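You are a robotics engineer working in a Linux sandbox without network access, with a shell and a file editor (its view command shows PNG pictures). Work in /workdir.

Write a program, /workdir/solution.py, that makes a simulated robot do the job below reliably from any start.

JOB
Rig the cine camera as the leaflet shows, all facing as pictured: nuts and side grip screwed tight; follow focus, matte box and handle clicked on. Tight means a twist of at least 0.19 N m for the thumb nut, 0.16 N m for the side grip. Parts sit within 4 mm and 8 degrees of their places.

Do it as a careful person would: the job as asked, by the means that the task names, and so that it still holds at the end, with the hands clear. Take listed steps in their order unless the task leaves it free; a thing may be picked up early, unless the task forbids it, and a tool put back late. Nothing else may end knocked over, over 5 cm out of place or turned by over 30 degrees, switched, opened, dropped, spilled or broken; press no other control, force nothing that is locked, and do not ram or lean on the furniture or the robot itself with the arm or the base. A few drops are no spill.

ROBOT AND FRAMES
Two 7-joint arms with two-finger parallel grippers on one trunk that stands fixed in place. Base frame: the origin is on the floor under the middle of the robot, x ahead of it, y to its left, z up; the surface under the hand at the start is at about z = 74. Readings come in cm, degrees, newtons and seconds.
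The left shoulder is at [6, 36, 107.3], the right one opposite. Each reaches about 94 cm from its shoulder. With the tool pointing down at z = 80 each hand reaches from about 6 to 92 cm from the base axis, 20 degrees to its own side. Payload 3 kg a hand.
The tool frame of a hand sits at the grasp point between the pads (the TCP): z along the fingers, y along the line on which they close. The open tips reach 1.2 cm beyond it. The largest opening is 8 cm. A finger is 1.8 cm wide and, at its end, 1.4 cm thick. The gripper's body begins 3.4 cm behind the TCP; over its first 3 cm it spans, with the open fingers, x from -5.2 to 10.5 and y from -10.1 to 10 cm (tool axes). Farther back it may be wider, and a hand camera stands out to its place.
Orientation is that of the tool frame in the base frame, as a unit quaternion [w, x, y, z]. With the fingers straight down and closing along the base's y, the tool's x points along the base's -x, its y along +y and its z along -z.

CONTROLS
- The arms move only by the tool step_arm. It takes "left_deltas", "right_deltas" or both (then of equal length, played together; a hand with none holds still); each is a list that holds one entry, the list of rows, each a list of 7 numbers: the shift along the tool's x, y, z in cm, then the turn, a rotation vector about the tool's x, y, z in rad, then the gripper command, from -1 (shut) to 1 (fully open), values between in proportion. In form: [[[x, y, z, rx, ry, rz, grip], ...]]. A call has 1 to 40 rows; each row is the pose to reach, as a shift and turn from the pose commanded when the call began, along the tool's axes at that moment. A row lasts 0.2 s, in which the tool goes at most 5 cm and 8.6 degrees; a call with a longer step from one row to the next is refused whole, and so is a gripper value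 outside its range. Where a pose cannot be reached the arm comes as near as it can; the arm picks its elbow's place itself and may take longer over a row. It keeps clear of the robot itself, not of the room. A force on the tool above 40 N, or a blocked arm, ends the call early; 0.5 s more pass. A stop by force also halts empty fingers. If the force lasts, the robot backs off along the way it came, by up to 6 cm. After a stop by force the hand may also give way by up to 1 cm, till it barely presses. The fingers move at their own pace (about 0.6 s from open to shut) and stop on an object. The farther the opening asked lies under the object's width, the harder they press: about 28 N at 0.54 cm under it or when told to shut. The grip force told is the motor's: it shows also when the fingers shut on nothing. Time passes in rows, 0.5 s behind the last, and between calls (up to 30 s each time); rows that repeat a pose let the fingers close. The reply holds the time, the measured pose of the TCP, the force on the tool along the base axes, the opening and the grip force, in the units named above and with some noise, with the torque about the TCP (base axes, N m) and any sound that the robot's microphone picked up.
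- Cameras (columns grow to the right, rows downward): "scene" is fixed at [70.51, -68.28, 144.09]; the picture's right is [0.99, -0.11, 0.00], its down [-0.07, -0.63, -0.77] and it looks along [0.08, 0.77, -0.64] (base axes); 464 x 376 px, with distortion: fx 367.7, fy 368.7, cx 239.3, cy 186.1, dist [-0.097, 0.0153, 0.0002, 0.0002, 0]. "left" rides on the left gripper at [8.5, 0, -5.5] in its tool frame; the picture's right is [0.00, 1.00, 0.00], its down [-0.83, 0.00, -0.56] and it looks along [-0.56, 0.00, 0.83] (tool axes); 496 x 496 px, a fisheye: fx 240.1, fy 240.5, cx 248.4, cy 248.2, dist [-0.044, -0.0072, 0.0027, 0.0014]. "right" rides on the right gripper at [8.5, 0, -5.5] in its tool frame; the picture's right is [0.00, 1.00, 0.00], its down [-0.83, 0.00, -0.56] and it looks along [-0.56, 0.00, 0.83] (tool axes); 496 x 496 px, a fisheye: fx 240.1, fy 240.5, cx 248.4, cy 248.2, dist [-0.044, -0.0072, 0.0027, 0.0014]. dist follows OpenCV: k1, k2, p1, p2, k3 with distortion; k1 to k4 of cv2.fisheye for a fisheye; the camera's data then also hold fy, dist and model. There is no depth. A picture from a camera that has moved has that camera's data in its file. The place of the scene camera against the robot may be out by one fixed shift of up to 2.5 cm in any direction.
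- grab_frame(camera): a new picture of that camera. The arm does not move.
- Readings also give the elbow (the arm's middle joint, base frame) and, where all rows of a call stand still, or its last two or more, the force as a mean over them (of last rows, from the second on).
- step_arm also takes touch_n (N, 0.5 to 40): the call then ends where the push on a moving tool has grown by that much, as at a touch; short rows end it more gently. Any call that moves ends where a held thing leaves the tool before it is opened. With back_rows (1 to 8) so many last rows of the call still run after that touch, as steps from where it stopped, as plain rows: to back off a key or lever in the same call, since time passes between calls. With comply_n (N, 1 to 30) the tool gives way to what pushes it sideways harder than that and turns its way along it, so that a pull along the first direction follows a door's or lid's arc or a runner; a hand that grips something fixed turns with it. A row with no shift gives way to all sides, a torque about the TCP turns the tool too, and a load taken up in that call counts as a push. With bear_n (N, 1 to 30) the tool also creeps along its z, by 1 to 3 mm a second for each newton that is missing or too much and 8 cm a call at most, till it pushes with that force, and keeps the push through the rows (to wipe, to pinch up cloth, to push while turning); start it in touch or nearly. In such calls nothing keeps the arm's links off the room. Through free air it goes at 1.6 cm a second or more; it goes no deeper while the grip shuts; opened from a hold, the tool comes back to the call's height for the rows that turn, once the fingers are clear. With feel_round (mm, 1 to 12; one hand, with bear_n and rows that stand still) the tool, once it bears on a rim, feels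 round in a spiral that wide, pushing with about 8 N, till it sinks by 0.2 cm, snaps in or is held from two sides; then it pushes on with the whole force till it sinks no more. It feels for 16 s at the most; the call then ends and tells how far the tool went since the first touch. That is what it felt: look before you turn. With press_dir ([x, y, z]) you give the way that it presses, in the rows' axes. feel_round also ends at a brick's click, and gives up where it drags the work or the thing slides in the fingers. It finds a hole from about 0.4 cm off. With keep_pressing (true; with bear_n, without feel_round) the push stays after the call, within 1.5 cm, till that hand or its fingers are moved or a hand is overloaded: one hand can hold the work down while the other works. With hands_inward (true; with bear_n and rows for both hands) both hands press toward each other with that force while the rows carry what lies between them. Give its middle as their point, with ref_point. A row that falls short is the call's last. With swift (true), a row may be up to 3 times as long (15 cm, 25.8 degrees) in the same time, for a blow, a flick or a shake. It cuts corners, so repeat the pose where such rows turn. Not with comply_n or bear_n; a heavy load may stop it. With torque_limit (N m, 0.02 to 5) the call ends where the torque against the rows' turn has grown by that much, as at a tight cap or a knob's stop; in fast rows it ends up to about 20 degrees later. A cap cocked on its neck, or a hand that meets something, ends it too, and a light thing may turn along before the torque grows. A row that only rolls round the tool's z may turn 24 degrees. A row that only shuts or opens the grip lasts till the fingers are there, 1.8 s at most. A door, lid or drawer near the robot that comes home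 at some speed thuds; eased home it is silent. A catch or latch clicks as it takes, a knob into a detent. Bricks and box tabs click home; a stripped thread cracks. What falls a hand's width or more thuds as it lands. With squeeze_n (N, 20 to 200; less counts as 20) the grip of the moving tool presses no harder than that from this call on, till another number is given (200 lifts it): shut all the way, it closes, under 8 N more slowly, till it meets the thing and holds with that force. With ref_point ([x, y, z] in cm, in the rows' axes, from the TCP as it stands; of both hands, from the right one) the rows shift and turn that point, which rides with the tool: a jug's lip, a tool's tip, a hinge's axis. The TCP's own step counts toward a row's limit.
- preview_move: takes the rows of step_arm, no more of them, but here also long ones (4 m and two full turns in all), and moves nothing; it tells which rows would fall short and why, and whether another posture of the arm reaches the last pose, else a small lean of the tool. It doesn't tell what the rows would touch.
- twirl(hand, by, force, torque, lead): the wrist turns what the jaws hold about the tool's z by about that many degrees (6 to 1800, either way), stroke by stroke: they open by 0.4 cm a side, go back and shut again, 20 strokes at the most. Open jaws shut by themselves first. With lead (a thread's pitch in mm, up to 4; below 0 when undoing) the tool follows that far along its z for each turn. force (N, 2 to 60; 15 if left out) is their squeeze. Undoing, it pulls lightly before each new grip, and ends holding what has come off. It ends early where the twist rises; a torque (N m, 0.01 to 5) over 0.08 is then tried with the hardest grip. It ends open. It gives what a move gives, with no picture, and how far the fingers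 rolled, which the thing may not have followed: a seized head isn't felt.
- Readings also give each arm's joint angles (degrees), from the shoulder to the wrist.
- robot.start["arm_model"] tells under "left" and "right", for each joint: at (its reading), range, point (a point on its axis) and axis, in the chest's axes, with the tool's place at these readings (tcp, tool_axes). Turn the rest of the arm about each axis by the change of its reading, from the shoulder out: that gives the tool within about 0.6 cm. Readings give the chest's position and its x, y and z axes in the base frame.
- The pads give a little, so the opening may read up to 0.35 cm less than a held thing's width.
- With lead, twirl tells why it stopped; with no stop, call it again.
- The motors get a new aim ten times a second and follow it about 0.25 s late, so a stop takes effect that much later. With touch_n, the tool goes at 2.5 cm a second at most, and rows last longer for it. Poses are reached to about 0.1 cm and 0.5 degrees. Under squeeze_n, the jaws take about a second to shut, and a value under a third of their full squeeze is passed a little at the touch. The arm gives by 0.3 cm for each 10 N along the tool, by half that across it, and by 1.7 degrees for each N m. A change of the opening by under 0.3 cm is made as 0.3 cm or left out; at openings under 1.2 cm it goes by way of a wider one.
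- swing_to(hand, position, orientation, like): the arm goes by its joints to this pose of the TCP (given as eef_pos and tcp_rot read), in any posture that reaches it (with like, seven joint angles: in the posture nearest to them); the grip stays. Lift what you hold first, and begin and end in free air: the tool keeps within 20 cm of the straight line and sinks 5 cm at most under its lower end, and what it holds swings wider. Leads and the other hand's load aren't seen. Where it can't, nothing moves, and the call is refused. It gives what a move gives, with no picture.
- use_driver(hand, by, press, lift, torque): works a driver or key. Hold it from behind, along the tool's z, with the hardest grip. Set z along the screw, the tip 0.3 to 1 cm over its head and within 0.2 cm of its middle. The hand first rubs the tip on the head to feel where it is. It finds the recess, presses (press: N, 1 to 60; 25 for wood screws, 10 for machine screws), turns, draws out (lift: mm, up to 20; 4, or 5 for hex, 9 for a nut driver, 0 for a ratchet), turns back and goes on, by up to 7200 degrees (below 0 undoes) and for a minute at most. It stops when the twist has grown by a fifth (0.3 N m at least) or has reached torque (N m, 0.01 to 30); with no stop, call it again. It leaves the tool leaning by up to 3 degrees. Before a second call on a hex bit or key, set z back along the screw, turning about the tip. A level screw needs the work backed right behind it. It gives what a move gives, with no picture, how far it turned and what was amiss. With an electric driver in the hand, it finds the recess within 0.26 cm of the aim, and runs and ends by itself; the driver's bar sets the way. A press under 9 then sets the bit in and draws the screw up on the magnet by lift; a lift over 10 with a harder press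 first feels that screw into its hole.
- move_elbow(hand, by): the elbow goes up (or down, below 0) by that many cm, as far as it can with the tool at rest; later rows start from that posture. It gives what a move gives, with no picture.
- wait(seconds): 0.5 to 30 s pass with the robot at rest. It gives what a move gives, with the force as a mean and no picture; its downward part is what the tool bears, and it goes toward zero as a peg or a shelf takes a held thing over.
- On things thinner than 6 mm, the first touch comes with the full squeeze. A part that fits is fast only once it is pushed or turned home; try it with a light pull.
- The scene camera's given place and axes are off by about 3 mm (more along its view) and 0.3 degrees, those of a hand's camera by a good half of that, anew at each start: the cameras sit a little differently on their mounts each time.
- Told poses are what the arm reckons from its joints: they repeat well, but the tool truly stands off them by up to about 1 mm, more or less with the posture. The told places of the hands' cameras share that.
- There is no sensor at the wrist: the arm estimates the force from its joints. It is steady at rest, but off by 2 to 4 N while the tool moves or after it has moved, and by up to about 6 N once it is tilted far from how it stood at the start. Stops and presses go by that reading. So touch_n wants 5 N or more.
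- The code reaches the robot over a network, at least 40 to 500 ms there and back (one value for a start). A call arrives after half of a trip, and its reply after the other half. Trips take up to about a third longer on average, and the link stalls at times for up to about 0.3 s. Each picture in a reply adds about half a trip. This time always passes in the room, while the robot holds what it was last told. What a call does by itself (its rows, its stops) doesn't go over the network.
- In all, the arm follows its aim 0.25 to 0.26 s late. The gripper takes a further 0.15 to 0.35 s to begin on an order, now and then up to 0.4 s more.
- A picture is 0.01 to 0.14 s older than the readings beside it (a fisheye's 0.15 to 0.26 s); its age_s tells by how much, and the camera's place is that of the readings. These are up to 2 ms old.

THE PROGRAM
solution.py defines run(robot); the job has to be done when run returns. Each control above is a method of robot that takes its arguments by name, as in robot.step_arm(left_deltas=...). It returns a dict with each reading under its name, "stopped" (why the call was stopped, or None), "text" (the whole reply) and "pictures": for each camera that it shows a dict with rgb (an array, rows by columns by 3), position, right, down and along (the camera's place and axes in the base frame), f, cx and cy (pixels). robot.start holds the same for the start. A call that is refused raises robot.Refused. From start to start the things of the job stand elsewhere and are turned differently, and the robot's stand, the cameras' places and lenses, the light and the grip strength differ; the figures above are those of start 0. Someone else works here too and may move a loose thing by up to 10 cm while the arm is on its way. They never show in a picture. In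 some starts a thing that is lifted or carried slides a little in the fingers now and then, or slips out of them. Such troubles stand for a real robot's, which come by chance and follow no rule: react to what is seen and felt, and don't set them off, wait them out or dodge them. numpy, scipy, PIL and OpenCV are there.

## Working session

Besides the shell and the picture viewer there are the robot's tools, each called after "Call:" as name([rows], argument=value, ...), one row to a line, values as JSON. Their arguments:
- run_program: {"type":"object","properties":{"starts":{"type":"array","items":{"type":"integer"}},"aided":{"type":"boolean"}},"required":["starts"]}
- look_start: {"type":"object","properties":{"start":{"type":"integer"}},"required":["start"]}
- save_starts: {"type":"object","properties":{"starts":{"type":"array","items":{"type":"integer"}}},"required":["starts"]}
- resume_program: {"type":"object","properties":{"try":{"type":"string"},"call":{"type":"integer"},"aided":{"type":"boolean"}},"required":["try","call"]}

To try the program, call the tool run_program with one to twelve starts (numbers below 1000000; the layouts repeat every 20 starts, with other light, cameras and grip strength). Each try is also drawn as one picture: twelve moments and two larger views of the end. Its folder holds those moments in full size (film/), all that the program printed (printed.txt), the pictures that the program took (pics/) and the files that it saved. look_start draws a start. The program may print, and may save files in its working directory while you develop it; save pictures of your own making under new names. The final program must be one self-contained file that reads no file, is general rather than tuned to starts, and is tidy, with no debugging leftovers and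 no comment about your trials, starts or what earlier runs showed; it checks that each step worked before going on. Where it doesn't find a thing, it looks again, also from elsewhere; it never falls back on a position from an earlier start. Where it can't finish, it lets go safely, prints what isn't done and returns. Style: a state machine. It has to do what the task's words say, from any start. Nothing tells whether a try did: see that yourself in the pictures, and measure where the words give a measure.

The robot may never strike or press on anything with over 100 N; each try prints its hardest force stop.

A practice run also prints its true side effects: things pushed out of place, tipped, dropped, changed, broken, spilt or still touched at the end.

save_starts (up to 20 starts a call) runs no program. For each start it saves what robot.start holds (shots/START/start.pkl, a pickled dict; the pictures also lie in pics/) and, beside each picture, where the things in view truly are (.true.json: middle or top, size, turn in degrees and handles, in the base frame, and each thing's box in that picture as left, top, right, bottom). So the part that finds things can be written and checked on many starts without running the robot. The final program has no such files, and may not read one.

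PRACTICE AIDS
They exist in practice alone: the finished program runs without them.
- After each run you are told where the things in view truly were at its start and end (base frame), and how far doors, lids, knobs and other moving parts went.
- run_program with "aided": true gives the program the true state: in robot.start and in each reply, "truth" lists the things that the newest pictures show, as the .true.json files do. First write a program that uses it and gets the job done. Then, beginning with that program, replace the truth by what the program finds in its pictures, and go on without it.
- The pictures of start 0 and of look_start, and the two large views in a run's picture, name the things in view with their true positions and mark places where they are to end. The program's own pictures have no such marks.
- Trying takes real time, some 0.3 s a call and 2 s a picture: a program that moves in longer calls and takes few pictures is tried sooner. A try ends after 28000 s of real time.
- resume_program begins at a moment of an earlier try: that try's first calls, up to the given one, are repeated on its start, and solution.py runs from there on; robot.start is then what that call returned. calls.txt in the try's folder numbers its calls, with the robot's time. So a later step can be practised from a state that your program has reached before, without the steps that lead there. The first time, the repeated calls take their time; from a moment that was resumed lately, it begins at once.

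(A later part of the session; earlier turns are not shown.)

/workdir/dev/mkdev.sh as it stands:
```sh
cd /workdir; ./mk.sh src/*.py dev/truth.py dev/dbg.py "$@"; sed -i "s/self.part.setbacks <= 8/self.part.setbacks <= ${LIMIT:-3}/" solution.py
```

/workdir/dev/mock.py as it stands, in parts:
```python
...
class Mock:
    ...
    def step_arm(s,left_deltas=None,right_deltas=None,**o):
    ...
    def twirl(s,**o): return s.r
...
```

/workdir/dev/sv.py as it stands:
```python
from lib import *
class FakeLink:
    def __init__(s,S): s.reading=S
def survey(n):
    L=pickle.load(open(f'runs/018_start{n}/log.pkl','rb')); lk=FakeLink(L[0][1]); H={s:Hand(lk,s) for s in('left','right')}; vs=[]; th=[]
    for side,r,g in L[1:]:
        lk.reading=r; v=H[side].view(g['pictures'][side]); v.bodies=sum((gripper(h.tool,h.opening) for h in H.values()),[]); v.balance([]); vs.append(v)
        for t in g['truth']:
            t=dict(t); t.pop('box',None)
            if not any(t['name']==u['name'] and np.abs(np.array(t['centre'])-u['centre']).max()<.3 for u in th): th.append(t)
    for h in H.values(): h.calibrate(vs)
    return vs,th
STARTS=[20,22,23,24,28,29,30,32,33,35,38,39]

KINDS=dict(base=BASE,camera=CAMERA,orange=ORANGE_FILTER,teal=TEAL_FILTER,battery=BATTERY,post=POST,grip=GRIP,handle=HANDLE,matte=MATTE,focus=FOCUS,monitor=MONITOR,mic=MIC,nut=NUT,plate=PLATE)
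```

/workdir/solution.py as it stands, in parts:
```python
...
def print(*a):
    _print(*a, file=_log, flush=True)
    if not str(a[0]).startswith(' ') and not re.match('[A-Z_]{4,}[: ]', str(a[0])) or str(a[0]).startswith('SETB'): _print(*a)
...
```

```bash
cd /workdir; bash dev/mkdev.sh; ls runs; cat dev/lg.sh; cat dev/t12.py; cat dev/ins.py
```

```text
002_start1
003_start14
004_start14
005_start14
006_start14
007_start14
008_start14
009_start14
010_start14
011_start14
012_start14
013_start14
014_start14
015_start14
016_start14
017_start14
018_start20
018_start22
018_start23
018_start24
018_start28
018_start29
018_start30
018_start32
018_start33
018_start35
018_start38
018_start39
019_start21
019_start22
019_start24
019_start39
020_start21
020_start22
020_start24
020_start39
021_start25
021_start26
021_start27
021_start31
022_start27
022_start29
022_start32
022_start35
#!/bin/bash
# lg.sh START [from-regex] [lines]
d=$(ls -d /workdir/runs/*_start$1 | tail -1); [[ $1 == *_* ]] && d=/workdir/runs/$1; f=$d/log.txt; [ -f $f ] || f=$d/printed.txt
sed -E 's/(left|right) joints allow a turn[^|]*\|? ?//; s/the force on the tool changed by as much[^|]*/TOUCH/' $f | awk -v p="${2:-.}" -v n="${3:-100000}" '!s&&$0~p{s=1} s&&c++<n' | cut -c1-${W:-260}
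# seek test: t12.py RUN first last part-index [x y]
from sv import *
import rv
from t11 import conv, KEY, data
_G={}
def scene_at(run,a,b):
    if run not in _G:
        vs,th=data(run); vs=[conv(v) for v in vs]; first=rv.load(run,8).parts
        g=Ground(vs,[])
        for v in vs: v.balance([],g)
        _G[run]=Ground(vs,[p.body for p in first if p.place is not None])
    raw=[rv.load(run,k) for k in range(a,b+1)]; sc=Scene.__new__(Scene); sc.parts=raw[0].parts; sc.base=sc.parts[0]; sc.hold=None; sc.ground=_G[run]
    th=[]
    for v in raw:
        for t in v.truth:
            if not any(t['name']==u['name'] and np.abs(np.array(t['centre'])-u['centre']).max()<.3 for u in th): th.append(t)
    return sc,[conv(v) for v in raw],th
def report(run,a,b,i,spot=None,top=3):
    sc,vs,th=scene_at(run,a,b); p=sc.parts[i]; k=TRUE_NAMES[KEY.get(p.name,p.name)]; p.place=None
    tr=[t for t in th if TRUE_NAMES.get(t['name'])==k and not any(q.kind is p.kind and q.place is not None and np.linalg.norm(q.centre-t['centre'])<1 for q in sc.parts)]
    print(run,p.name,'truth',[(t['centre'],t['yaw'],t['tilt']) for t in tr])
    if not tr: return
    p.last=np.array(spot+[80.]) if spot else np.array(tr[0]['centre'])+(4,-3,0); t0=time.time(); best=[]
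    for n,fs in enumerate(sc.candidates(p,Search(vs,sc.ground,sc.bodies()))):
        fs=sorted(enumerate(fs),key=lambda f:-p.credit(f[1]))[:top]; best+=[f for _,f in fs]
        print('  stage',n,'%.0fs'%(time.time()-t0),' | '.join('#%d %.2f*%.2f=%.2f e%.1f t%.0f'%(j,f.score,f.agreement,f.merit,np.linalg.norm(apply(f.place,TRUE_CENTRE[k])-tr[0]['centre']),tilt(f.place)) for j,f in fs),flush=True)
    return sc,vs,p,max(best,key=p.credit),tr
if __name__=='__main__':
    a=sys.argv; report(a[1],int(a[2]),int(a[3]),int(a[4]),[float(x) for x in a[5:]] or None)
# insertion table: ins.py 022_start27 ...
import sys,re,glob
rows={}
for a in sys.argv[1:]:
    for d in sorted(glob.glob(f'/workdir/runs/{a}*')):
        L=open(d+'/log.txt').read().split('\n')
        for i,l in enumerate(L):
            if l.startswith('INSERT'):
                name=l[8:].rsplit(' t',1)[0]; blk=[]
                for m in L[i+1:]:
                    if not m.startswith(' '): break
                    blk.append(m)
                t=' '.join(blk); fr=[m for m in blk if 'feel_round' in m]; s='.'
                if fr:
                    w=re.search(r'first touch: (\[.*?\])',fr[0]); s='F'+('!' if 'sank' not in fr[0] else '')+(str([round(x*10) for x in eval(w[1])]).replace(' ','') if w else '')
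                h=re.search(r'height (\S+)',t); rows.setdefault(name,[]).append(s+(' %s'%h[1] if h else ' X')+''.join('<%s>'%x.strip() for x in re.findall(r'heard: ([a-z, ]*)',t)))
for k,v in rows.items(): print('%-14s'%k,' | '.join(v))
```

Call:
run_program(starts=[29,20,38,21], aided=true)

```text
start 29: the program ran to its end; ended at 1265 s after 542 calls; force stops 0; side effects: none; picture: runs/023_start29/film.png
truly, at the start (base frame, cm): rod base middle [59.7, -8.8, 80.5], turned 101.0 degrees; cine camera middle [60.5, 16.3, 77.9], turned -90.0 degrees; orange filter frame middle [45.0, 24.5, 79.6], turned -90.0 degrees; teal filter frame middle [45.0, 29.0, 79.6], turned -90.0 degrees; brick battery middle [49.0, 12.2, 78.0], turned -90.0 degrees; top plate middle [49.6, -46.7, 76.1], turned -72.0 degrees; cage post middle [52.0, -31.0, 78.0], turned -85.0 degrees; cage post middle [52.5, -35.9, 78.0], turned -85.0 degrees; camera microphone middle [58.1, -37.1, 76.4], turned -85.0 degrees; field monitor middle [61.4, -46.2, 78.0], turned -85.0 degrees; follow focus middle [43.2, 36.0, 75.5], turned 73.0 degrees; matte box middle [58.5, 28.8, 79.7], turned -90.0 degrees; thumb nut middle [42.1, -31.8, 75.1], turned 95.0 degrees; thumb nut middle [42.5, -37.3, 75.1], turned 95.0 degrees; side grip middle [47.3, -33.9, 78.8], turned 95.0 degrees; top handle middle [63.2, -32.0, 77.4], turned -85.0 degrees
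truly, at the end (base frame, cm): rod base middle [51.6, -7.5, 80.5], turned -90.0 degrees; cine camera middle [53.5, -7.0, 81.5], turned -90.0 degrees; orange filter frame middle [53.5, 3.4, 83.8], turned -90.0 degrees; teal filter frame middle [53.5, 1.6, 83.8], turned -90.0 degrees; brick battery middle [53.5, -17.9, 81.6], turned -90.0 degrees; top plate middle [53.6, -10.1, 86.1], turned -90.0 degrees; cage post middle [49.4, -12.1, 81.6], turned -83.0 degrees; cage post middle [57.7, -12.1, 81.6], turned -56.0 degrees; camera microphone middle [57.6, -7.4, 88.0], turned -90.0 degrees; field monitor middle [53.5, -12.1, 94.6], turned -90.0 degrees; follow focus middle [51.9, -2.5, 78.6], turned -90.0 degrees; matte box middle [53.5, 3.3, 81.3], turned -90.0 degrees; thumb nut middle [49.3, -12.1, 86.7], turned 57.0 degrees; thumb nut middle [57.7, -12.1, 86.7], turned 72.0 degrees; side grip middle [46.0, -18.2, 79.4], turned 81.0 degrees; top handle middle [53.6, -9.2, 89.0], turned -90.0 degrees
follow focus: the fingers met something on the way to it
The camera is rigged.
SETBACKS {'follow focus': 1} t 1265 cpu 43 views 93

start 20: the program ran to its end; ended at 1120 s after 555 calls; force stops 0; side effects: none; picture: runs/023_start20/film.png
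truly, at the start (base frame, cm): rod base middle [80.5, 2.4, 80.5], turned 7.0 degrees; cine camera middle [78.4, 31.8, 77.9], turned -100.0 degrees; orange filter frame middle [65.3, 39.4, 79.6], turned -90.0 degrees; teal filter frame middle [65.3, 43.9, 79.6], turned -90.0 degrees; brick battery middle [69.4, 27.1, 78.0], turned -90.0 degrees; top plate middle [65.1, -27.3, 76.1], turned -93.0 degrees; cage post middle [71.8, -13.6, 78.0], turned -93.0 degrees; cage post middle [71.5, -18.6, 78.0], turned -93.0 degrees; camera microphone middle [77.0, -20.4, 76.4], turned -93.0 degrees; field monitor middle [79.0, -29.9, 78.0], turned -93.0 degrees; follow focus middle [66.3, 32.9, 77.0], turned -90.0 degrees; matte box middle [59.0, 50.3, 79.3], turned -98.0 degrees; thumb nut middle [61.8, -13.2, 75.1], turned 87.0 degrees; thumb nut middle [61.5, -18.6, 75.1], turned 87.0 degrees; side grip middle [66.7, -15.9, 78.8], turned 87.0 degrees; top handle middle [82.7, -16.1, 77.4], turned -93.0 degrees
truly, at the end (base frame, cm): rod base middle [61.6, 7.0, 80.5], turned -81.0 degrees; cine camera middle [63.4, 7.8, 81.5], turned -81.0 degrees; orange filter frame middle [61.7, 18.0, 83.8], turned -80.0 degrees; teal filter frame middle [62.0, 16.2, 83.8], turned -80.0 degrees; brick battery middle [65.1, -3.0, 81.6], turned -81.0 degrees; top plate middle [63.8, 4.8, 86.1], turned -81.0 degrees; cage post middle [60.0, 2.0, 81.6], turned -83.0 degrees; cage post middle [68.4, 3.4, 81.6], turned -56.0 degrees; camera microphone middle [67.3, 8.0, 88.0], turned -80.0 degrees; field monitor middle [64.1, 2.7, 94.6], turned -80.0 degrees; follow focus middle [61.1, 11.9, 78.6], turned -81.0 degrees; matte box middle [61.7, 17.9, 81.3], turned -80.0 degrees; thumb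 nut middle [60.1, 2.0, 86.7], turned 59.0 degrees; thumb nut middle [68.4, 3.4, 86.7], turned 89.0 degrees; side grip middle [57.8, -4.6, 79.4], turned 97.0 degrees; top handle middle [63.7, 5.6, 89.0], turned -80.0 degrees
follow focus: it is no longer where it was seen
The camera is rigged.
SETBACKS {'follow focus': 1} t 1120 cpu 67 views 98

start 38: the program ran to its end; ended at 332 s after 123 calls; force stops 0; side effects: none; picture: runs/023_start38/film.png
truly, at the start (base frame, cm): rod base middle [81.5, 11.0, 80.5], turned 105.0 degrees; cine camera middle [75.6, 37.3, 77.9], turned -170.0 degrees; orange filter frame middle [60.0, 44.5, 79.6], turned -90.0 degrees; teal filter frame middle [60.0, 49.0, 79.6], turned -90.0 degrees; brick battery middle [64.0, 32.2, 78.0], turned -90.0 degrees; top plate middle [61.9, -27.3, 76.1], turned 101.0 degrees; cage post middle [67.3, -11.2, 78.0], turned -90.0 degrees; cage post middle [67.3, -16.2, 78.0], turned -90.0 degrees; camera microphone middle [72.8, -17.8, 76.4], turned -90.0 degrees; field monitor middle [75.4, -27.2, 78.0], turned -90.0 degrees; follow focus middle [59.1, 40.2, 76.0], turned -10.0 degrees; matte box middle [73.5, 48.8, 79.7], turned -90.0 degrees; thumb nut middle [57.3, -11.3, 75.1], turned 90.0 degrees; thumb nut middle [57.3, -16.8, 75.1], turned 90.0 degrees; side grip middle [62.3, -13.7, 78.8], turned 90.0 degrees; top handle middle [78.3, -13.2, 77.4], turned -90.0 degrees
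truly, at the end (base frame, cm): rod base middle [56.7, 9.8, 80.5], turned -80.0 degrees; cine camera middle [75.6, 37.3, 77.9], turned -170.0 degrees; orange filter frame middle [60.0, 44.5, 79.6], turned -90.0 degrees; teal filter frame middle [60.0, 49.0, 79.6], turned -90.0 degrees; brick battery middle [64.0, 32.2, 78.0], turned -90.0 degrees; top plate middle [61.9, -27.3, 76.1], turned 101.0 degrees; cage post middle [67.3, -11.2, 78.0], turned -90.0 degrees; cage post middle [67.3, -16.2, 78.0], turned -90.0 degrees; camera microphone middle [72.8, -17.8, 76.4], turned -90.0 degrees; field monitor middle [75.4, -27.2, 78.0], turned -90.0 degrees; follow focus middle [59.3, 40.2, 76.0], turned -12.0 degrees; matte box middle [73.5, 48.8, 79.7], turned -90.0 degrees; thumb nut middle [57.3, -11.3, 75.1], turned 90.0 degrees; thumb nut middle [57.3, -16.8, 75.1], turned 90.0 degrees; side grip middle [62.3, -13.7, 78.8], turned 90.0 degrees; top handle middle [78.3, -13.2, 77.4], turned -90.0 degrees
follow focus: the fingers didn't close on it
follow focus: the fingers didn't close on it
follow focus: the fingers didn't close on it
follow focus: the fingers didn't close on it
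Not done: follow focus, side grip, cage post, cage post, cine camera, matte box, teal filter, orange filter, top plate, thumb nut, thumb nut, microphone, battery, top handle, field monitor
SETBACKS {'follow focus': 4} t 332 cpu 87 views 38

start 21: the program ran to its end; ended at 1044 s after 512 calls; force stops 0; side effects: none; picture: runs/023_start21/film.png
truly, at the start (base frame, cm): rod base middle [53.7, -9.6, 80.5], turned -28.0 degrees; cine camera middle [65.0, 16.1, 77.9], turned -91.0 degrees; orange filter frame middle [49.6, 24.5, 79.6], turned -91.0 degrees; teal filter frame middle [49.7, 29.0, 79.6], turned -91.0 degrees; brick battery middle [53.5, 12.2, 78.0], turned -91.0 degrees; top plate middle [51.3, -49.7, 76.0], turned -169.0 degrees; cage post middle [57.5, -29.2, 78.0], turned -92.0 degrees; cage post middle [57.4, -34.2, 78.0], turned -92.0 degrees; camera microphone middle [62.8, -35.9, 76.4], turned -92.0 degrees; field monitor middle [65.0, -45.4, 78.0], turned -92.0 degrees; follow focus middle [50.5, 18.0, 77.0], turned -91.0 degrees; matte box middle [63.2, 28.7, 79.7], turned -91.0 degrees; thumb nut middle [47.5, -28.9, 75.1], turned 88.0 degrees; thumb nut middle [47.4, -34.4, 75.1], turned 88.0 degrees; side grip middle [52.5, -31.5, 78.8], turned 88.0 degrees; top handle middle [68.5, -31.6, 77.4], turned -92.0 degrees
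truly, at the end (base frame, cm): rod base middle [51.7, -7.4, 80.5], turned -90.0 degrees; cine camera middle [53.6, -6.9, 81.5], turned -90.0 degrees; orange filter frame middle [53.6, 3.4, 83.8], turned -90.0 degrees; teal filter frame middle [53.7, 1.6, 83.8], turned -90.0 degrees; brick battery middle [53.5, -17.9, 81.6], turned -91.0 degrees; top plate middle [53.6, -10.1, 86.1], turned -90.0 degrees; cage post middle [49.3, -12.1, 81.6], turned -92.0 degrees; cage post middle [57.7, -12.1, 81.6], turned -65.0 degrees; camera microphone middle [57.7, -7.5, 88.0], turned -90.0 degrees; field monitor middle [53.6, -12.2, 94.6], turned -89.0 degrees; follow focus middle [52.1, -2.5, 78.6], turned -90.0 degrees; matte box middle [53.6, 3.3, 81.3], turned -90.0 degrees; thumb nut middle [49.4, -12.1, 86.7], turned 48.0 degrees; thumb nut middle [57.8, -12.1, 86.7], turned 78.0 degrees; side grip middle [46.0, -18.1, 79.4], turned 88.0 degrees; top handle middle [53.6, -9.2, 89.0], turned -89.0 degrees
The camera is rigged.
SETBACKS {} t 1044 cpu 39 views 84
```

```bash
cd /workdir; W=220 bash dev/lg.sh 38 'PLAN follow' 90; python3 dev/ins.py 023
```

```text
PLAN follow focus left p5 MOVE lean 23/24 op 5.1/5.1 goal [59.8 60.9 75.4] -6
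APPROACH: follow focus t93 cpu22
   #33 t96 l n1  -> [58.92, 7.89, 86.46] w5.13 F[-1, 1, 0] Tz0.01 yaw10 
   #34 t103 l n26  -> [50.51, 41.53, 87.14] w5.13 F[0, -1, 0] Tz0.09 yaw169 
   #35 t105 l n9 {'touch_n': 12} -> [50.54, 41.57, 83.19] w5.13 F[1, 0, 0] Tz0.01 yaw169 
   #36 view 10 left
     fit follow focus 0.66*0.83 moved [0.09, -0.01, 0.05] [-2.4, 0.5, 0.6] ERR [-0.0, 0.08, -0.03] yaw 1.1 tilt 90.1/90.0
GRASP: follow focus t105 cpu22
   #37 t107 l n1  -> [51.04, 41.6, 82.23] w5.13 F[0, -1, 0] Tz0.01 yaw170 
   #38 t111 l n16 {'touch_n': 7} -> [53.34, 41.23, 76.71] w5.13 F[0, 1, 0] Tz-0.04 yaw170 
   #39 t113 l n1  -> [53.34, 41.23, 76.72] w4.08 F[0, 0, -1] Tz-0.04 yaw170 
   #40 t114 l n1  -> [53.34, 41.23, 76.72] w5.18 F[0, 1, -1] Tz-0.04 yaw170 
follow focus: the fingers didn't close on it
RECOVER: follow focus t114 cpu22
   #41 t116 l n5  -> [51.81, 41.54, 80.35] w5.18 F[0, 0, -1] Tz0.00 yaw170 
SURVEY: follow focus t116 cpu22
   #42 t120 l n11  -> [49.99, 38.02, 103.01] w5.18 F[0, 2, -1] Tz-0.13 yaw180 
   #43 view 11 left
   #44 t124 l n9  -> [68.0, 37.96, 102.99] w5.18 F[-1, 0, 0] Tz-0.07 yaw180 
   #45 view 12 left
   #46 t127 l n11  -> [68.0, 12.0, 102.99] w5.18 F[0, 1, -1] Tz-0.02 yaw-180 
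   #47 view 13 left
   #48 t131 l n9  -> [50.0, 12.03, 103.03] w5.18 F[0, 1, -1] Tz0.07 yaw-180 
   #49 view 14 left
   #50 t135 l n13  -> [45.99, 47.06, 105.95] w5.18 F[0, 0, 0] Tz-0.17 yaw-180 
   #51 t137 r n8  -> [49.99, -38.03, 102.98] w7.99 F[0, 1, 0] Tz-0.03 yaw180 
   #52 view 15 right
   #53 t140 r n9  -> [68.0, -37.97, 103.01] w7.99 F[-1, 1, 0] Tz-0.18 yaw180 
   #54 view 16 right
   #55 t144 r n11  -> [68.01, -11.99, 103.0] w7.99 F[1, 2, -1] Tz-0.08 yaw180 
   #56 view 17 right
   #57 t147 r n9  -> [49.95, -12.07, 102.98] w7.99 F[2, 1, -1] Tz-0.07 yaw180 
   #58 view 18 right
     stock follow focus [60.1, 37.4, 75.8]/-31/87, side grip [62.3, -13.7, 74.4]/0/0, cage post [67.3, -11.2, 74.4]/0/0, cage post [67.4, -16.2, 74.4]/0/0, cine camera [72.9, 36.9, 74.4]/-170/0, matte box [73.4, 49.0, 74
PLAN follow focus left p5 MOVE lean 23/24 op 5.1/5.1 goal [59.8 60.9 75.4] -6
APPROACH: follow focus t147 cpu45
   #59 t171 l n1  -> [46.0, 46.99, 105.99] w5.18 F[-1, 0, -1] Tz-0.08 yaw180 
   #60 t174 r n13  -> [46.02, -47.04, 105.98] w7.99 F[1, 0, 0] Tz-0.04 yaw180 
   #61 t178 l n8  -> [50.49, 41.46, 87.19] w5.18 F[1, 1, 1] Tz0.04 yaw169 
   #62 t180 l n9 {'touch_n': 12} -> [50.56, 41.48, 83.2] w5.18 F[0, 1, 0] Tz0.07 yaw169 
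   #63 view 19 left
     fit follow focus 0.67*0.87 moved [0.09, 0.01, 0.01] [-2.1, 0.6, 0.5] ERR [0.02, 0.07, -0.02] yaw -2.5 tilt 89.7/90.0
GRASP: follow focus t180 cpu45
   #64 t182 l n1  -> [51.01, 41.67, 82.19] w5.18 F[1, 0, -1] Tz0.14 yaw170 
   #65 t186 l n16 {'touch_n': 7} -> [53.41, 41.28, 76.66] w5.18 F[-1, 0, -1] Tz0.11 yaw170 
   #66 t188 l n1  -> [53.4, 41.29, 76.66] w4.08 F[-1, 0, 0] Tz0.11 yaw170 
   #67 t190 l n1  -> [53.4, 41.29, 76.66] w5.16 F[-1, 0, 0] Tz0.11 yaw170 
follow focus: the fingers didn't close on it
RECOVER: follow focus t190 cpu45
   #68 t192 l n6  -> [51.85, 41.48, 80.37] w5.16 F[-1, 0, -1] Tz-0.01 yaw170 
SURVEY: follow focus t192 cpu45
   #69 t195 l n11  -> [49.99, 38.0, 103.02] w5.16 F[0, 0, 0] Tz0.09 yaw-180 
   #70 view 20 left
   #71 t199 l n9  -> [68.0, 38.0, 103.0] w5.16 F[-1, 1, -1] Tz-0.01 yaw-180 
   #72 view 21 left
   #73 t202 l n11  -> [67.96, 11.98, 103.03] w5.16 F[-1, 1, -1] Tz0.06 yaw-180 
   #74 view 22 left
   #75 t206 l n9  -> [49.98, 12.03, 103.0] w5.16 F[1, 1, -2] Tz0.13 yaw-180 
   #76 view 23 left
   #77 t210 l n13  -> [46.04, 47.04, 106.0] w5.16 F[0, 1, 0] Tz-0.09 yaw-180 
   #78 t212 r n8  -> [50.02, -38.01, 103.01] w7.99 F[0, 0, -2] Tz-0.20 yaw180 
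   #79 view 24 right
   #80 t216 r n9  -> [67.99, -37.96, 102.93] w7.99 F[1, 1, 0] Tz-0.11 yaw180 
   #81 view 25 right
   #82 t219 r n11  -> [67.99, -11.98, 103.02] w7.99 F[0, 1, -1] Tz-0.06 yaw180 
   #83 view 26 right
   #84 t222 r n9  -> [50.0, -12.03, 102.98] w7.99 F[1, 1, -1] Tz0.03 yaw180 
   #85 view 27 right
     stock follow focus [60.2, 37.4, 75.8]/-25/88, side grip [62.4, -13.8, 74.3]/0/0, cage post [67.4, -11.2, 74.4]/0/0, cage post [67.4, -16.2, 74.4]/0/0, cine camera [72.9, 37.0, 74.3]/-170/0, matte box [73.4, 49.0, 74
PLAN follow focus left p5 MOVE lean 23/24 op 5.1/5.1 goal [59.8 60.9 75.4] -6
APPROACH: follow focus t222 cpu84
   #86 t254 l n1  -> [46.0, 47.03, 106.01] w5.16 F[-1, 1, -1] Tz-0.08 yaw-180 
   #87 t258 r n13  -> [45.96, -47.0, 106.05] w7.99 F[-1, 2, -2] Tz-0.13 yaw180 
   #88 t260 l n8  -> [50.59, 41.74, 87.16] w5.16 F[0, 0, -1] Tz0.08 yaw169 
   #89 t263 l n9 {'touch_n': 12} -> [50.64, 41.69, 83.19] w5.16 F[-1, 0, 0] Tz0.12 yaw168 
   #90 view 28 left
     fit follow focus 0.65*0.82 moved [0.08, 0.01, 0.02] [-1.8, 0.4, 0.4] ERR [-0.03, 0.11, -0.03] yaw 1.7 tilt 90.1/90.0
GRASP: follow focus t263 cpu84
   #91 t264 l n1  -> [51.08, 41.81, 82.12] w5.16 F[-1, 0, -1] Tz0.10 yaw170 
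   #92 t269 l n16 {'touch_n': 7} -> [53.41, 41.36, 76.7] w5.16 F[-1, -1, 0] Tz0.19 yaw170 
   #93 t271 l n1  -> [53.4, 41.37, 76.69] w4.02 F[-1, -1, 0] Tz0.18 yaw170 
   #94 t272 l n1  -> [53.4, 41.37, 76.7] w5.13 F[-1, -1, 0] Tz0.19 yaw170 
follow focus: the fingers didn't close on it
RECOVER: follow focus t272 cpu84
   #95 t274 l n5  -> [51.85, 41.58, 80.33] w5.13 F[0, 1, 0] Tz0.10 yaw170 
SURVEY: follow focus t274 cpu84
   #96 t277 l n11  -> [49.94, 38.01, 103.03] w5.13 F[-1, 0, -1] Tz0.11 yaw180 
   #97 view 29 left
   #98 t281 l n9  -> [68.05, 38.02, 103.02] w5.13 F[-1, 1, 0] Tz0.06 yaw180 
   #99 view 30 left
follow focus   . 0.15 | . 0.16 | . 0.15
side grip      . 0.46 | . 0.47 | . 0.45
cage post      . 0.02 | . 0.06 | . 0.04 | . 0.07 | F[0,0,0] 0.04 | . 0.08
cine camera    . 0.01 | . 0.00 | . 0.18
matte box      . 0.15 | . 0.16 | . 0.17
teal filter    . 0.01 | . 0.02 | . 0.02
orange filter  . -0.00 | F[0,0,-10] -0.05 | F![-3,4,0] -0.03<pop      height>
top plate      F[-1,0,-9] 0.22 | . 0.04 | . 0.07
thumb nut      . 0.64 | F[0,-1,-4] 0.57 | . 0.65 | . 0.65 | . 0.68 | F[0,0,0] 0.68
microphone     . 0.06 | F[0,0,-8] 0.07 | . 0.08
battery        . -0.01 | . 0.00 | . -0.02
top handle     . 0.26 | . 0.17 | F[0,0,-7] 0.14
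field monitor  F[0,0,-8] -0.09 | . -0.07 | F[0,1,-8] -0.04
```

```bash
cd /workdir; grep -i -c crack runs/023*/log.txt; for s in 20 21 29; do echo == $s; grep -E "^SCREW|torque_limit" runs/023_start$s/log.txt | sed -E 's/(left|right) joints allow a turn[^|]*\|? ?//' | cut -c1-220; done
```

```text
runs/023_start20/log.txt:0
runs/023_start21/log.txt:0
runs/023_start29/log.txt:0
runs/023_start38/log.txt:0
== 20
SCREW: side grip t282 cpu48
   #175 t374 r n7 {'torque_limit': 0.2} -> [57.83, -4.57, 82.22] w2.74 F[-1, 2, -2] Tz-0.11 yaw-46 stopped in row 3 (right hand): the torque grew by the amount asked; the commanded pose is now the measured one
   #180 t381 r n7 {'torque_limit': 0.2} -> [57.9, -4.62, 82.2] w2.74 F[-2, 1, 0] Tz-0.32 yaw-45 stopped in row 3 (right hand): the torque grew by the amount asked; the commanded pose is now the measured one
SCREW: thumb nut t687 cpu59
   #382 t788 r n7 {'torque_limit': 0.23} -> [60.04, 1.99, 87.6] w2.38 F[-1, 0, 0] Tz-0.02 yaw-47 stopped in row 3 (right hand): the torque grew by the amount asked; the commanded pose is now the measured one
   #387 t795 r n7 {'torque_limit': 0.23} -> [60.03, 1.99, 87.63] w2.38 F[-2, 0, 1] Tz-0.06 yaw-46 stopped in row 3 (right hand): the torque grew by the amount asked; the commanded pose is now the measured one
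SCREW: thumb nut t830 cpu60
   #454 t934 r n7 {'torque_limit': 0.23} -> [68.38, 3.43, 87.62] w2.41 F[1, -1, 0] Tz-0.21 yaw44 stopped in row 4 (right hand): the torque grew by the amount asked; the commanded pose is now the measured one
   #459 t941 r n7 {'torque_limit': 0.23} -> [68.38, 3.39, 87.62] w2.38 F[1, 0, -1] Tz0.10 yaw44 stopped in row 3 (right hand): the torque grew by the amount asked; the commanded pose is now the measured one
== 21
SCREW: side grip t181 cpu21
   #133 t277 r n7 {'torque_limit': 0.2} -> [46.07, -18.16, 82.13] w2.74 F[-1, 0, 0] Tz-0.25 yaw-55 stopped in row 3 (right hand): the torque grew by the amount asked; the commanded pose is now the measured one
   #138 t284 r n7 {'torque_limit': 0.2} -> [46.13, -18.24, 82.14] w2.74 F[-2, -1, 0] Tz-0.34 yaw-54 stopped in row 3 (right hand): the torque grew by the amount asked; the commanded pose is now the measured one
SCREW: thumb nut t599 cpu30
   #340 t706 r n7 {'torque_limit': 0.23} -> [49.32, -12.05, 87.62] w2.37 F[0, -1, -1] Tz0.00 yaw-52 stopped in row 3 (right hand): the torque grew by the amount asked; the commanded pose is now the measured one
   #345 t713 r n7 {'torque_limit': 0.23} -> [49.34, -12.08, 87.57] w2.37 F[0, 0, 0] Tz-0.08 yaw-53 stopped in row 4 (right hand): the torque grew by the amount asked; the commanded pose is now the measured one
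SCREW: thumb nut t746 cpu31
   #411 t851 r n7 {'torque_limit': 0.23} -> [57.73, -12.11, 87.61] w2.37 F[-2, 1, 0] Tz0.06 yaw36 stopped in row 4 (right hand): the torque grew by the amount asked; the commanded pose is now the measured one
   #416 t859 r n7 {'torque_limit': 0.23} -> [57.72, -12.1, 87.63] w2.37 F[-1, 0, 1] Tz-0.17 yaw34 stopped in row 4 (right hand): the torque grew by the amount asked; the commanded pose is now the measured one
== 29
SCREW: side grip t305 cpu24
   #174 t410 r n7 {'torque_limit': 0.2} -> [46.1, -18.22, 82.27] w2.73 F[-1, -2, 0] Tz-0.22 yaw-55 stopped in row 3 (right hand): the torque grew by the amount asked; the commanded pose is now the measured one
   #179 t419 r n7 {'torque_limit': 0.2} -> [46.14, -18.19, 82.22] w2.73 F[0, 0, -1] Tz-0.37 yaw-55 stopped in row 3 (right hand): the torque grew by the amount asked; the commanded pose is now the measured one
SCREW: thumb nut t764 cpu35
   #368 t880 r n7 {'torque_limit': 0.23} -> [49.27, -12.12, 87.55] w2.35 F[-1, 1, 0] Tz-0.19 yaw-90 stopped in row 7 (right hand): the torque grew by the amount asked; the commanded pose is now the measured one
   #373 t889 r n7 {'torque_limit': 0.23} -> [49.27, -12.12, 87.55] w2.35 F[1, 1, -2] Tz-0.10 yaw-80 stopped in row 3 (right hand): the torque grew by the amount asked; the commanded pose is now the measured one
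SCREW: thumb nut t932 cpu36
   #440 t1048 r n7 {'torque_limit': 0.23} -> [57.73, -12.03, 87.58] w2.38 F[1, 3, 0] Tz-0.29 yaw29 stopped in row 7 (right hand): the torque grew by the amount asked; the commanded pose is now the measured one
   #445 t1056 r n7 {'torque_limit': 0.23} -> [57.67, -12.09, 87.63] w2.35 F[-1, 1, 0] Tz-0.37 yaw39 stopped in row 3 (right hand): the torque grew by the amount asked; the commanded pose is now the measured one
```

```bash
cd /workdir; cat dev/exp_screw.py; W=200 bash dev/lg.sh 21 'SCREW: thumb' 75
```

```text
def screw(self):
    part, move, hand = self.part, self.move, self.move.hand
    print('SCREW: %s t%.0f' % (part.name, _now(self)))
    wide = move.pinch.width + 0.9
    self.open_hand(wide)
    tool = pose(apply(move.goal, move.pinch.centre) - 0.15 * UP, turn("z", heading(hand.tool) + 180) @ DOWN)
    axis, half = self.planner.stroke(hand, part, tool, wide)
    winding, turned = (1430 if part.kind is GRIP else 2190) - 60, 0
    while turned < winding:
        size = min(2 * half, winding - turned)
        hand.roll(axis, -half, 22); hand.open_to(0); hand.roll(backed(axis, -0.06), size - half, 16); hand.open_to(wide); turned += size
    at = half; out = []
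    for k, size in enumerate([10] * 13 + [5, 5, 20, 20] + ([60] if part.kind is NUT else [])):
        if at + size > half: hand.roll(axis, -half, 22); at = -half
        hand.open_to(0); t0 = hand.twist
        at += size; turned += size; hand.roll(axis, at, 5); t1 = hand.twist; y1 = heading(inverse(axis) @ hand.tool) - at
        hand.play([hand.aim] * 3); t2 = hand.twist
        hand.open_to(wide); t3 = hand.twist; y3 = heading(inverse(axis) @ hand.tool) - at
        hand.play([hand.aim] * 3); t4 = hand.twist
        print('NUDGE %d: shut %+.2f wound %+.2f %+.2f open %+.2f %+.2f d %+.2f lag %.1f %.1f %s' % (turned, t0, t1, t2, t3, t4, t2 - t4, y1, y3, self.link.sounds))
    return self.release
Job.screw = screw
SCREW: thumb nut t599 cpu30
   #293 t600 r n1  -> [49.43, -12.05, 88.32] w3.40 F[-1, 0, 1] Tz0.00 yaw179 
   #294 t603 r n7  -> [49.47, -12.02, 87.64] w3.40 F[-1, 1, 1] Tz0.08 yaw-51 
   #295 t604 r n1  -> [49.38, -12.06, 87.6] w2.37 F[-2, 0, 2] Tz0.23 yaw-51 
   #296 t607 r n14  -> [49.33, -11.99, 87.54] w2.37 F[-3, -1, 1] Tz0.07 yaw109 
   #297 t609 r n1  -> [49.39, -12.05, 87.55] w3.37 F[-1, -1, 1] Tz0.15 yaw109 
   #298 t612 r n11  -> [49.45, -12.04, 87.65] w3.37 F[1, 0, 0] Tz0.02 yaw-51 
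   #299 t613 r n1  -> [49.35, -12.06, 87.61] w2.41 F[-1, -1, 0] Tz0.14 yaw-51 
   #300 t617 r n14  -> [49.33, -12.02, 87.52] w2.41 F[-3, -1, 1] Tz0.00 yaw109 
   #301 t618 r n1  -> [49.41, -12.02, 87.58] w3.40 F[-1, -1, 1] Tz-0.04 yaw109 
   #302 t621 r n11  -> [49.35, -11.96, 87.62] w3.40 F[-1, 0, 0] Tz0.11 yaw-51 
   #303 t622 r n1  -> [49.35, -12.04, 87.6] w2.41 F[-2, -1, 0] Tz0.16 yaw-51 
   #304 t626 r n14  -> [49.35, -12.02, 87.53] w2.41 F[-4, -2, 0] Tz0.08 yaw109 
   #305 t627 r n1  -> [49.35, -12.02, 87.53] w3.40 F[1, -1, 0] Tz0.07 yaw109 
   #306 t630 r n11  -> [49.45, -11.99, 87.62] w3.40 F[0, 1, -1] Tz0.05 yaw-51 
   #307 t632 r n1  -> [49.35, -12.07, 87.59] w2.37 F[-2, -1, -1] Tz0.12 yaw-51 
   #308 t635 r n14  -> [49.32, -12.01, 87.51] w2.37 F[-3, 2, 1] Tz0.06 yaw109 
   #309 t636 r n1  -> [49.45, -12.04, 87.54] w3.37 F[-1, 1, 0] Tz0.03 yaw109 
   #310 t639 r n11  -> [49.46, -12.03, 87.65] w3.37 F[0, 0, 0] Tz0.05 yaw-51 
   #311 t640 r n1  -> [49.37, -12.09, 87.62] w2.41 F[-1, -2, 1] Tz0.17 yaw-51 
   #312 t644 r n14  -> [49.32, -11.97, 87.56] w2.41 F[-3, 1, 2] Tz-0.18 yaw109 
   #313 t645 r n1  -> [49.39, -12.04, 87.55] w3.40 F[-1, 0, 1] Tz-0.06 yaw109 
   #314 t648 r n11  -> [49.38, -11.95, 87.61] w3.40 F[0, 0, -1] Tz-0.03 yaw-51 
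   #315 t650 r n1  -> [49.37, -12.07, 87.6] w2.41 F[-1, -2, 0] Tz-0.06 yaw-51 
   #316 t653 r n14  -> [49.31, -12.01, 87.54] w2.41 F[-2, 2, 0] Tz0.14 yaw109 
   #317 t654 r n1  -> [49.4, -12.0, 87.59] w3.40 F[0, 0, -1] Tz0.06 yaw109 
   #318 t657 r n11  -> [49.45, -12.0, 87.63] w3.40 F[1, 0, 0] Tz-0.03 yaw-51 
   #319 t658 r n1  -> [49.33, -12.04, 87.59] w2.37 F[-2, -1, 0] Tz0.02 yaw-51 
   #320 t662 r n14  -> [49.33, -12.05, 87.5] w2.37 F[-2, -2, 0] Tz0.11 yaw109 
   #321 t663 r n1  -> [49.44, -11.96, 87.61] w3.37 F[0, 0, -1] Tz-0.04 yaw109 
   #322 t666 r n11  -> [49.32, -12.03, 87.63] w3.37 F[0, 0, 1] Tz0.04 yaw-51 
   #323 t667 r n1  -> [49.33, -12.05, 87.63] w2.41 F[-2, -1, 2] Tz0.13 yaw-51 
   #324 t671 r n14  -> [49.33, -12.03, 87.57] w2.41 F[-6, 0, 2] Tz0.12 yaw109 
   #325 t672 r n1  -> [49.34, -12.03, 87.57] w3.40 F[-1, 1, 0] Tz0.12 yaw109 
   #326 t675 r n11  -> [49.4, -11.97, 87.62] w3.40 F[0, 0, 0] Tz0.10 yaw-51 
   #327 t677 r n1  -> [49.34, -12.08, 87.6] w2.41 F[-3, -1, 0] Tz-0.01 yaw-51 
   #328 t680 r n14  -> [49.33, -12.01, 87.56] w2.41 F[-4, -2, 0] Tz0.03 yaw109 
   #329 t682 r n1  -> [49.33, -12.01, 87.56] w3.40 F[0, 0, -1] Tz0.06 yaw109 
   #330 t685 r n11  -> [49.38, -12.02, 87.62] w3.40 F[0, 0, -1] Tz0.21 yaw-51 
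   #331 t686 r n1  -> [49.34, -12.07, 87.6] w2.37 F[-2, -2, 0] Tz0.23 yaw-51 
   #332 t690 r n14  -> [49.32, -12.04, 87.54] w2.37 F[-4, -2, 1] Tz0.10 yaw109 
   #333 t692 r n1  -> [49.33, -12.04, 87.55] w3.37 F[1, -1, 0] Tz0.14 yaw109 
   #334 t694 r n11  -> [49.43, -12.07, 87.56] w3.37 F[-1, 1, -1] Tz0.18 yaw-51 
   #335 t696 r n1  -> [49.34, -12.07, 87.62] w2.41 F[-3, 0, -1] Tz-0.07 yaw-51 
   #336 t699 r n13  -> [49.35, -12.09, 87.57] w2.41 F[-7, -4, 2] Tz0.30 yaw119 
   #337 t700 r n1  -> [49.42, -12.01, 87.57] w3.40 F[-1, -1, -2] Tz0.07 yaw119 
   #338 t703 r n10  -> [49.45, -11.96, 87.61] w3.40 F[-1, 0, -1] Tz0.06 yaw-51 
   #339 t704 r n1  -> [49.32, -12.06, 87.62] w2.37 F[-2, -2, -2] Tz0.02 yaw-51 
   #340 t706 r n7 {'torque_limit': 0.23} -> [49.32, -12.05, 87.62] w2.37 F[0, -1, -1] Tz0.00 yaw-52 stopped in row 3 (right hand): the torque grew by the amount asked; the commanded pose is now the me
   #341 t708 r n7  -> [49.31, -12.04, 87.6] w2.37 F[-2, -1, 0] Tz0.26 yaw-80 
   #342 t709 r n1  -> [49.41, -11.98, 87.6] w3.37 F[-1, 0, 0] Tz-0.02 yaw-81 
   #343 t710 r n3  -> [49.39, -11.96, 87.59] w3.37 F[0, 0, 0] Tz-0.03 yaw-50 
   #344 t712 r n1  -> [49.31, -12.03, 87.57] w2.37 F[-2, -1, 0] Tz0.00 yaw-51 
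   #345 t713 r n7 {'torque_limit': 0.23} -> [49.34, -12.08, 87.57] w2.37 F[0, 0, 0] Tz-0.08 yaw-53 stopped in row 4 (right hand): the torque grew by the amount asked; the commanded pose is now the mea
   #346 t715 r n7  -> [49.31, -12.02, 87.56] w2.37 F[-2, -1, 0] Tz0.24 yaw-80 
   #347 t717 r n1  -> [49.31, -12.02, 87.56] w3.37 F[1, 1, 0] Tz0.15 yaw-80 
RELEASE: thumb nut t717 cpu30
   #348 t719 r n6  -> [49.36, -11.97, 94.61] w3.37 F[0, 1, -1] Tz-0.10 yaw-81 
   #349 view 55 right
     fit thumb nut 0.74*0.93 moved [-0.06, -0.02, 0.04] [0.3, 0.1, 0.0] ERR [0.01, -0.04, -0.0] yaw 0.0 tilt 0.3/0.0
PLAN thumb nut right p0 mount lean 0/0 op 4.5/4.5 goal [ 57.8 -12.   85.9] 30
APPROACH: thumb nut t719 cpu31
   #350 t721 r n1  -> [49.36, -11.97, 94.6] w4.48 F[0, 1, -1] Tz-0.13 yaw-81 
   #351 t724 r n10  -> [47.48, -34.39, 87.12] w4.48 F[0, 0, 0] Tz0.10 yaw-30 
   #352 t726 r n9 {'touch_n': 12} -> [47.56, -34.37, 83.19] w4.48 F[-1, 1, 2] Tz0.13 yaw-30 
   #353 view 56 right
     fit thumb nut 0.76*0.95 moved [-0.06, 0.05, -0.01] [0.0, 0.0, -0.1] ERR [-0.06, 0.04, 0.04] yaw 0.0 tilt 0.0/0.0
GRASP: thumb nut t726 cpu31
   #354 t727 r n1  -> [47.32, -34.38, 82.18] w4.48 F[-1, 1, 1] Tz0.06 yaw-30 
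   #355 t731 r n15 {'touch_n': 7} -> [47.31, -34.41, 76.18] w4.48 F[0, 1, 0] Tz0.09 yaw-30 
   #356 t733 r n1  -> [47.31, -34.41, 76.18] w2.41 F[0, 1, 0] Tz0.08 yaw-30 
   #357 t735 r n5 {'touch_n': 20} -> [47.3, -34.4, 78.57] w2.41 F[1, 0, -1] Tz0.15 yaw-30 
ALIGN: thumb nut t735 cpu31
   #358 t739 r n17  -> [57.61, -12.07, 92.22] w2.41 F[-1, 0, -1] Tz0.14 yaw1 
   #359 view 57 right
```

```bash
cd /workdir; sed -n 285,300p runs/023_start21/calls.txt | cut -c1-200; cat > dev/exp_nut.py <<'EOF'
import numpy as np, re
def run(robot):
    log=open('log.txt','w')
    def P(*a): print(*a,file=log,flush=True)
    S=dict(r=robot.start,at=0.0,g=3.4/4-1)
    def nut(r):
        p=np.array(r['right_eef_pos']); ts=[t for t in r.get('truth') or [] if t['name']=='thumb nut']
        if not ts: return None
        t=min(ts,key=lambda t:np.linalg.norm(np.array(t['centre'])-p)); return t['yaw'],t['centre'][2]
    def yaw(r):
        w,x,y,z=r['right_tcp_rot']; return np.degrees(np.arctan2(2*(x*y+w*z),1-2*(y*y+z*z)))
    def rows(l,**k):
        r=S['r']=robot.step_arm(right_deltas=[l],**k); return r
    def grip(w):
        S['g']=w/4-1; return rows([[0,0,0,0,0,0,S['g']]])
    def roll(a,step,dz=0,**k):
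        n=int(abs(a)/step)+1; y0=yaw(S['r'])
        r=rows([[0,0,dz*s,0,0,float(np.radians(a*s)),S['g']] for s in np.linspace(0,1,n+1)],**k)
        S['at']+= a if not r['stopped'] else (y0-yaw(r)+180)%360-180
        return r
    def back(dz=0):
        grip(3.4); roll(-S['at'],22,dz); grip(0)
    def stop(r):
        m=re.search(r'stopped in row (\d+)',r['text']); return m and int(m[1])
    r=robot.grab_frame(camera='right'); P('start',nut(r),r['text'][-600:]); grip(0); turned=0
    k=0; ladder=[0.08,0.12,0.16,0.2,0.23]
    while turned<2120:
        size=min(160,2120-turned); out=[]
        while S['at']<size-60:
            L=ladder[k%5]; k+=1; out.append((L,stop(roll(15,3,torque_limit=L))))
            if len(out)>=3: break
        r=roll(size-S['at'],16); turned+=size
        P('free',turned,out,nut(r),'yaw %.1f'%yaw(r)); back()
    for size in [10]*9+[30]*3:
        if S['at']>120: back()
        r0=S['r']; r=roll(size,5); turned+=size; t1=r['right_ft_torque'][2]; n1=nut(r); r2=rows([[0,0,0,0,0,0,S['g']]]*3); r3=grip(3.4); r4=rows([[0,0,0,0,0,0,S['g']]]*3)
        P('nudge',turned,'yaw %.1f'%yaw(r),n1,nut(r4),'T %.2f %.2f open %.2f'%(t1,r2['right_ft_torque'][2],r4['right_ft_torque'][2])); grip(0)
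    for rep in range(3):
        for L in [0.23,0.3,0.36,0.42,0.5,0.6]:
            back(); r=roll(15,3,torque_limit=L); P('tight',L,stop(r),nut(r),r['right_ft_torque'][2])
    back(); r=roll(90,22); P('fast',nut(r),r['right_ft_torque'][2]); back(); r=roll(60,2); P('slow',nut(r),r['right_ft_torque'][2]); back()
    for T in (0.2,0.25,0.35):
        r=S['r']=robot.twirl(hand='right',by=40,torque=T,lead=0.2,force=30); P('twirl',T,nut(r),'yaw %.1f'%yaw(r),[l for l in r['text'].split('\n') if not re.match(r'(t|left_[\w ]+|right_[\w ]+|chest \w+):',l)])
    P([t for t in r['truth'] if t['name']=='thumb nut'])
EOF
cp solution.py /tmp/devsol.py; cp dev/exp_nut.py solution.py
```

```text
285 585.1 s step_arm
286 586.8 s step_arm
287 592.3 s step_arm
288 592.6 s grab_frame
289 595.0 s step_arm
290 595.2 s grab_frame
291 596.7 s step_arm
292 599.3 s step_arm
293 600.4 s step_arm
294 602.6 s step_arm
295 603.9 s step_arm
296 607.4 s step_arm
297 608.6 s step_arm
298 611.7 s step_arm
299 613.1 s step_arm
300 616.6 s step_arm
```

Call:
resume_program(try="023_start21", call=294, aided=true)

```text
start 21: the program crashed; ended at 603 s after 1 calls; force stops 0; side effects: none; picture: runs/024_start21/film.png
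truly, at the start (base frame, cm): rod base middle [53.7, -9.6, 80.5], turned -28.0 degrees; cine camera middle [65.0, 16.1, 77.9], turned -91.0 degrees; orange filter frame middle [49.6, 24.5, 79.6], turned -91.0 degrees; teal filter frame middle [49.7, 29.0, 79.6], turned -91.0 degrees; brick battery middle [53.5, 12.2, 78.0], turned -91.0 degrees; top plate middle [51.3, -49.7, 76.0], turned -169.0 degrees; cage post middle [57.5, -29.2, 78.0], turned -92.0 degrees; cage post middle [57.4, -34.2, 78.0], turned -92.0 degrees; camera microphone middle [62.8, -35.9, 76.4], turned -92.0 degrees; field monitor middle [65.0, -45.4, 78.0], turned -92.0 degrees; follow focus middle [50.5, 18.0, 77.0], turned -91.0 degrees; matte box middle [63.2, 28.7, 79.7], turned -91.0 degrees; thumb nut middle [47.5, -28.9, 75.1], turned 88.0 degrees; thumb nut middle [47.4, -34.4, 75.1], turned 88.0 degrees; side grip middle [52.5, -31.5, 78.8], turned 88.0 degrees; top handle middle [68.5, -31.6, 77.4], turned -92.0 degrees
truly, at the end (base frame, cm): rod base middle [51.7, -7.4, 80.5], turned -90.0 degrees; cine camera middle [53.6, -6.9, 81.5], turned -90.0 degrees; orange filter frame middle [53.6, 3.4, 83.8], turned -90.0 degrees; teal filter frame middle [53.6, 1.7, 83.8], turned -90.0 degrees; brick battery middle [53.5, 12.2, 78.0], turned -91.0 degrees; top plate middle [53.6, -10.0, 86.0], turned -90.0 degrees; cage post middle [49.3, -12.0, 81.6], turned -91.0 degrees; cage post middle [57.7, -12.0, 81.6], turned -65.0 degrees; camera microphone middle [62.8, -35.9, 76.4], turned -92.0 degrees; field monitor middle [65.0, -45.4, 78.0], turned -92.0 degrees; follow focus middle [52.0, -2.4, 78.6], turned -90.0 degrees; matte box middle [53.6, 3.4, 81.3], turned -90.0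 degrees; thumb nut middle [49.4, -12.0, 87.3], turned 87.0 degrees; thumb nut middle [47.4, -34.4, 75.1], turned 88.0 degrees; side grip middle [46.0, -18.1, 79.4], turned 88.0 degrees; top handle middle [68.5, -31.6, 77.4], turned -92.0 degrees
Traceback (most recent call last):
  File "solution.py", line 25, in run
    r=robot.grab_frame(camera='right'); P('start',nut(r),r['text'][-600:]); grip(0); turned=0
                                                  ~~~^^^
  File "solution.py", line 7, in nut
    p=np.array(r['right_eef_pos']); ts=[t for t in r.get('truth') or [] if t['name']=='thumb nut']
               ~^^^^^^^^^^^^^^^^^
KeyError: 'right_eef_pos'
```

```bash
cd /workdir; sed -i "s/p=np.array(r\['right_eef_pos'\])/p=np.array(S['r']['right_eef_pos'])/" dev/exp_nut.py; cp dev/exp_nut.py solution.py
```

```text
(no output)
```

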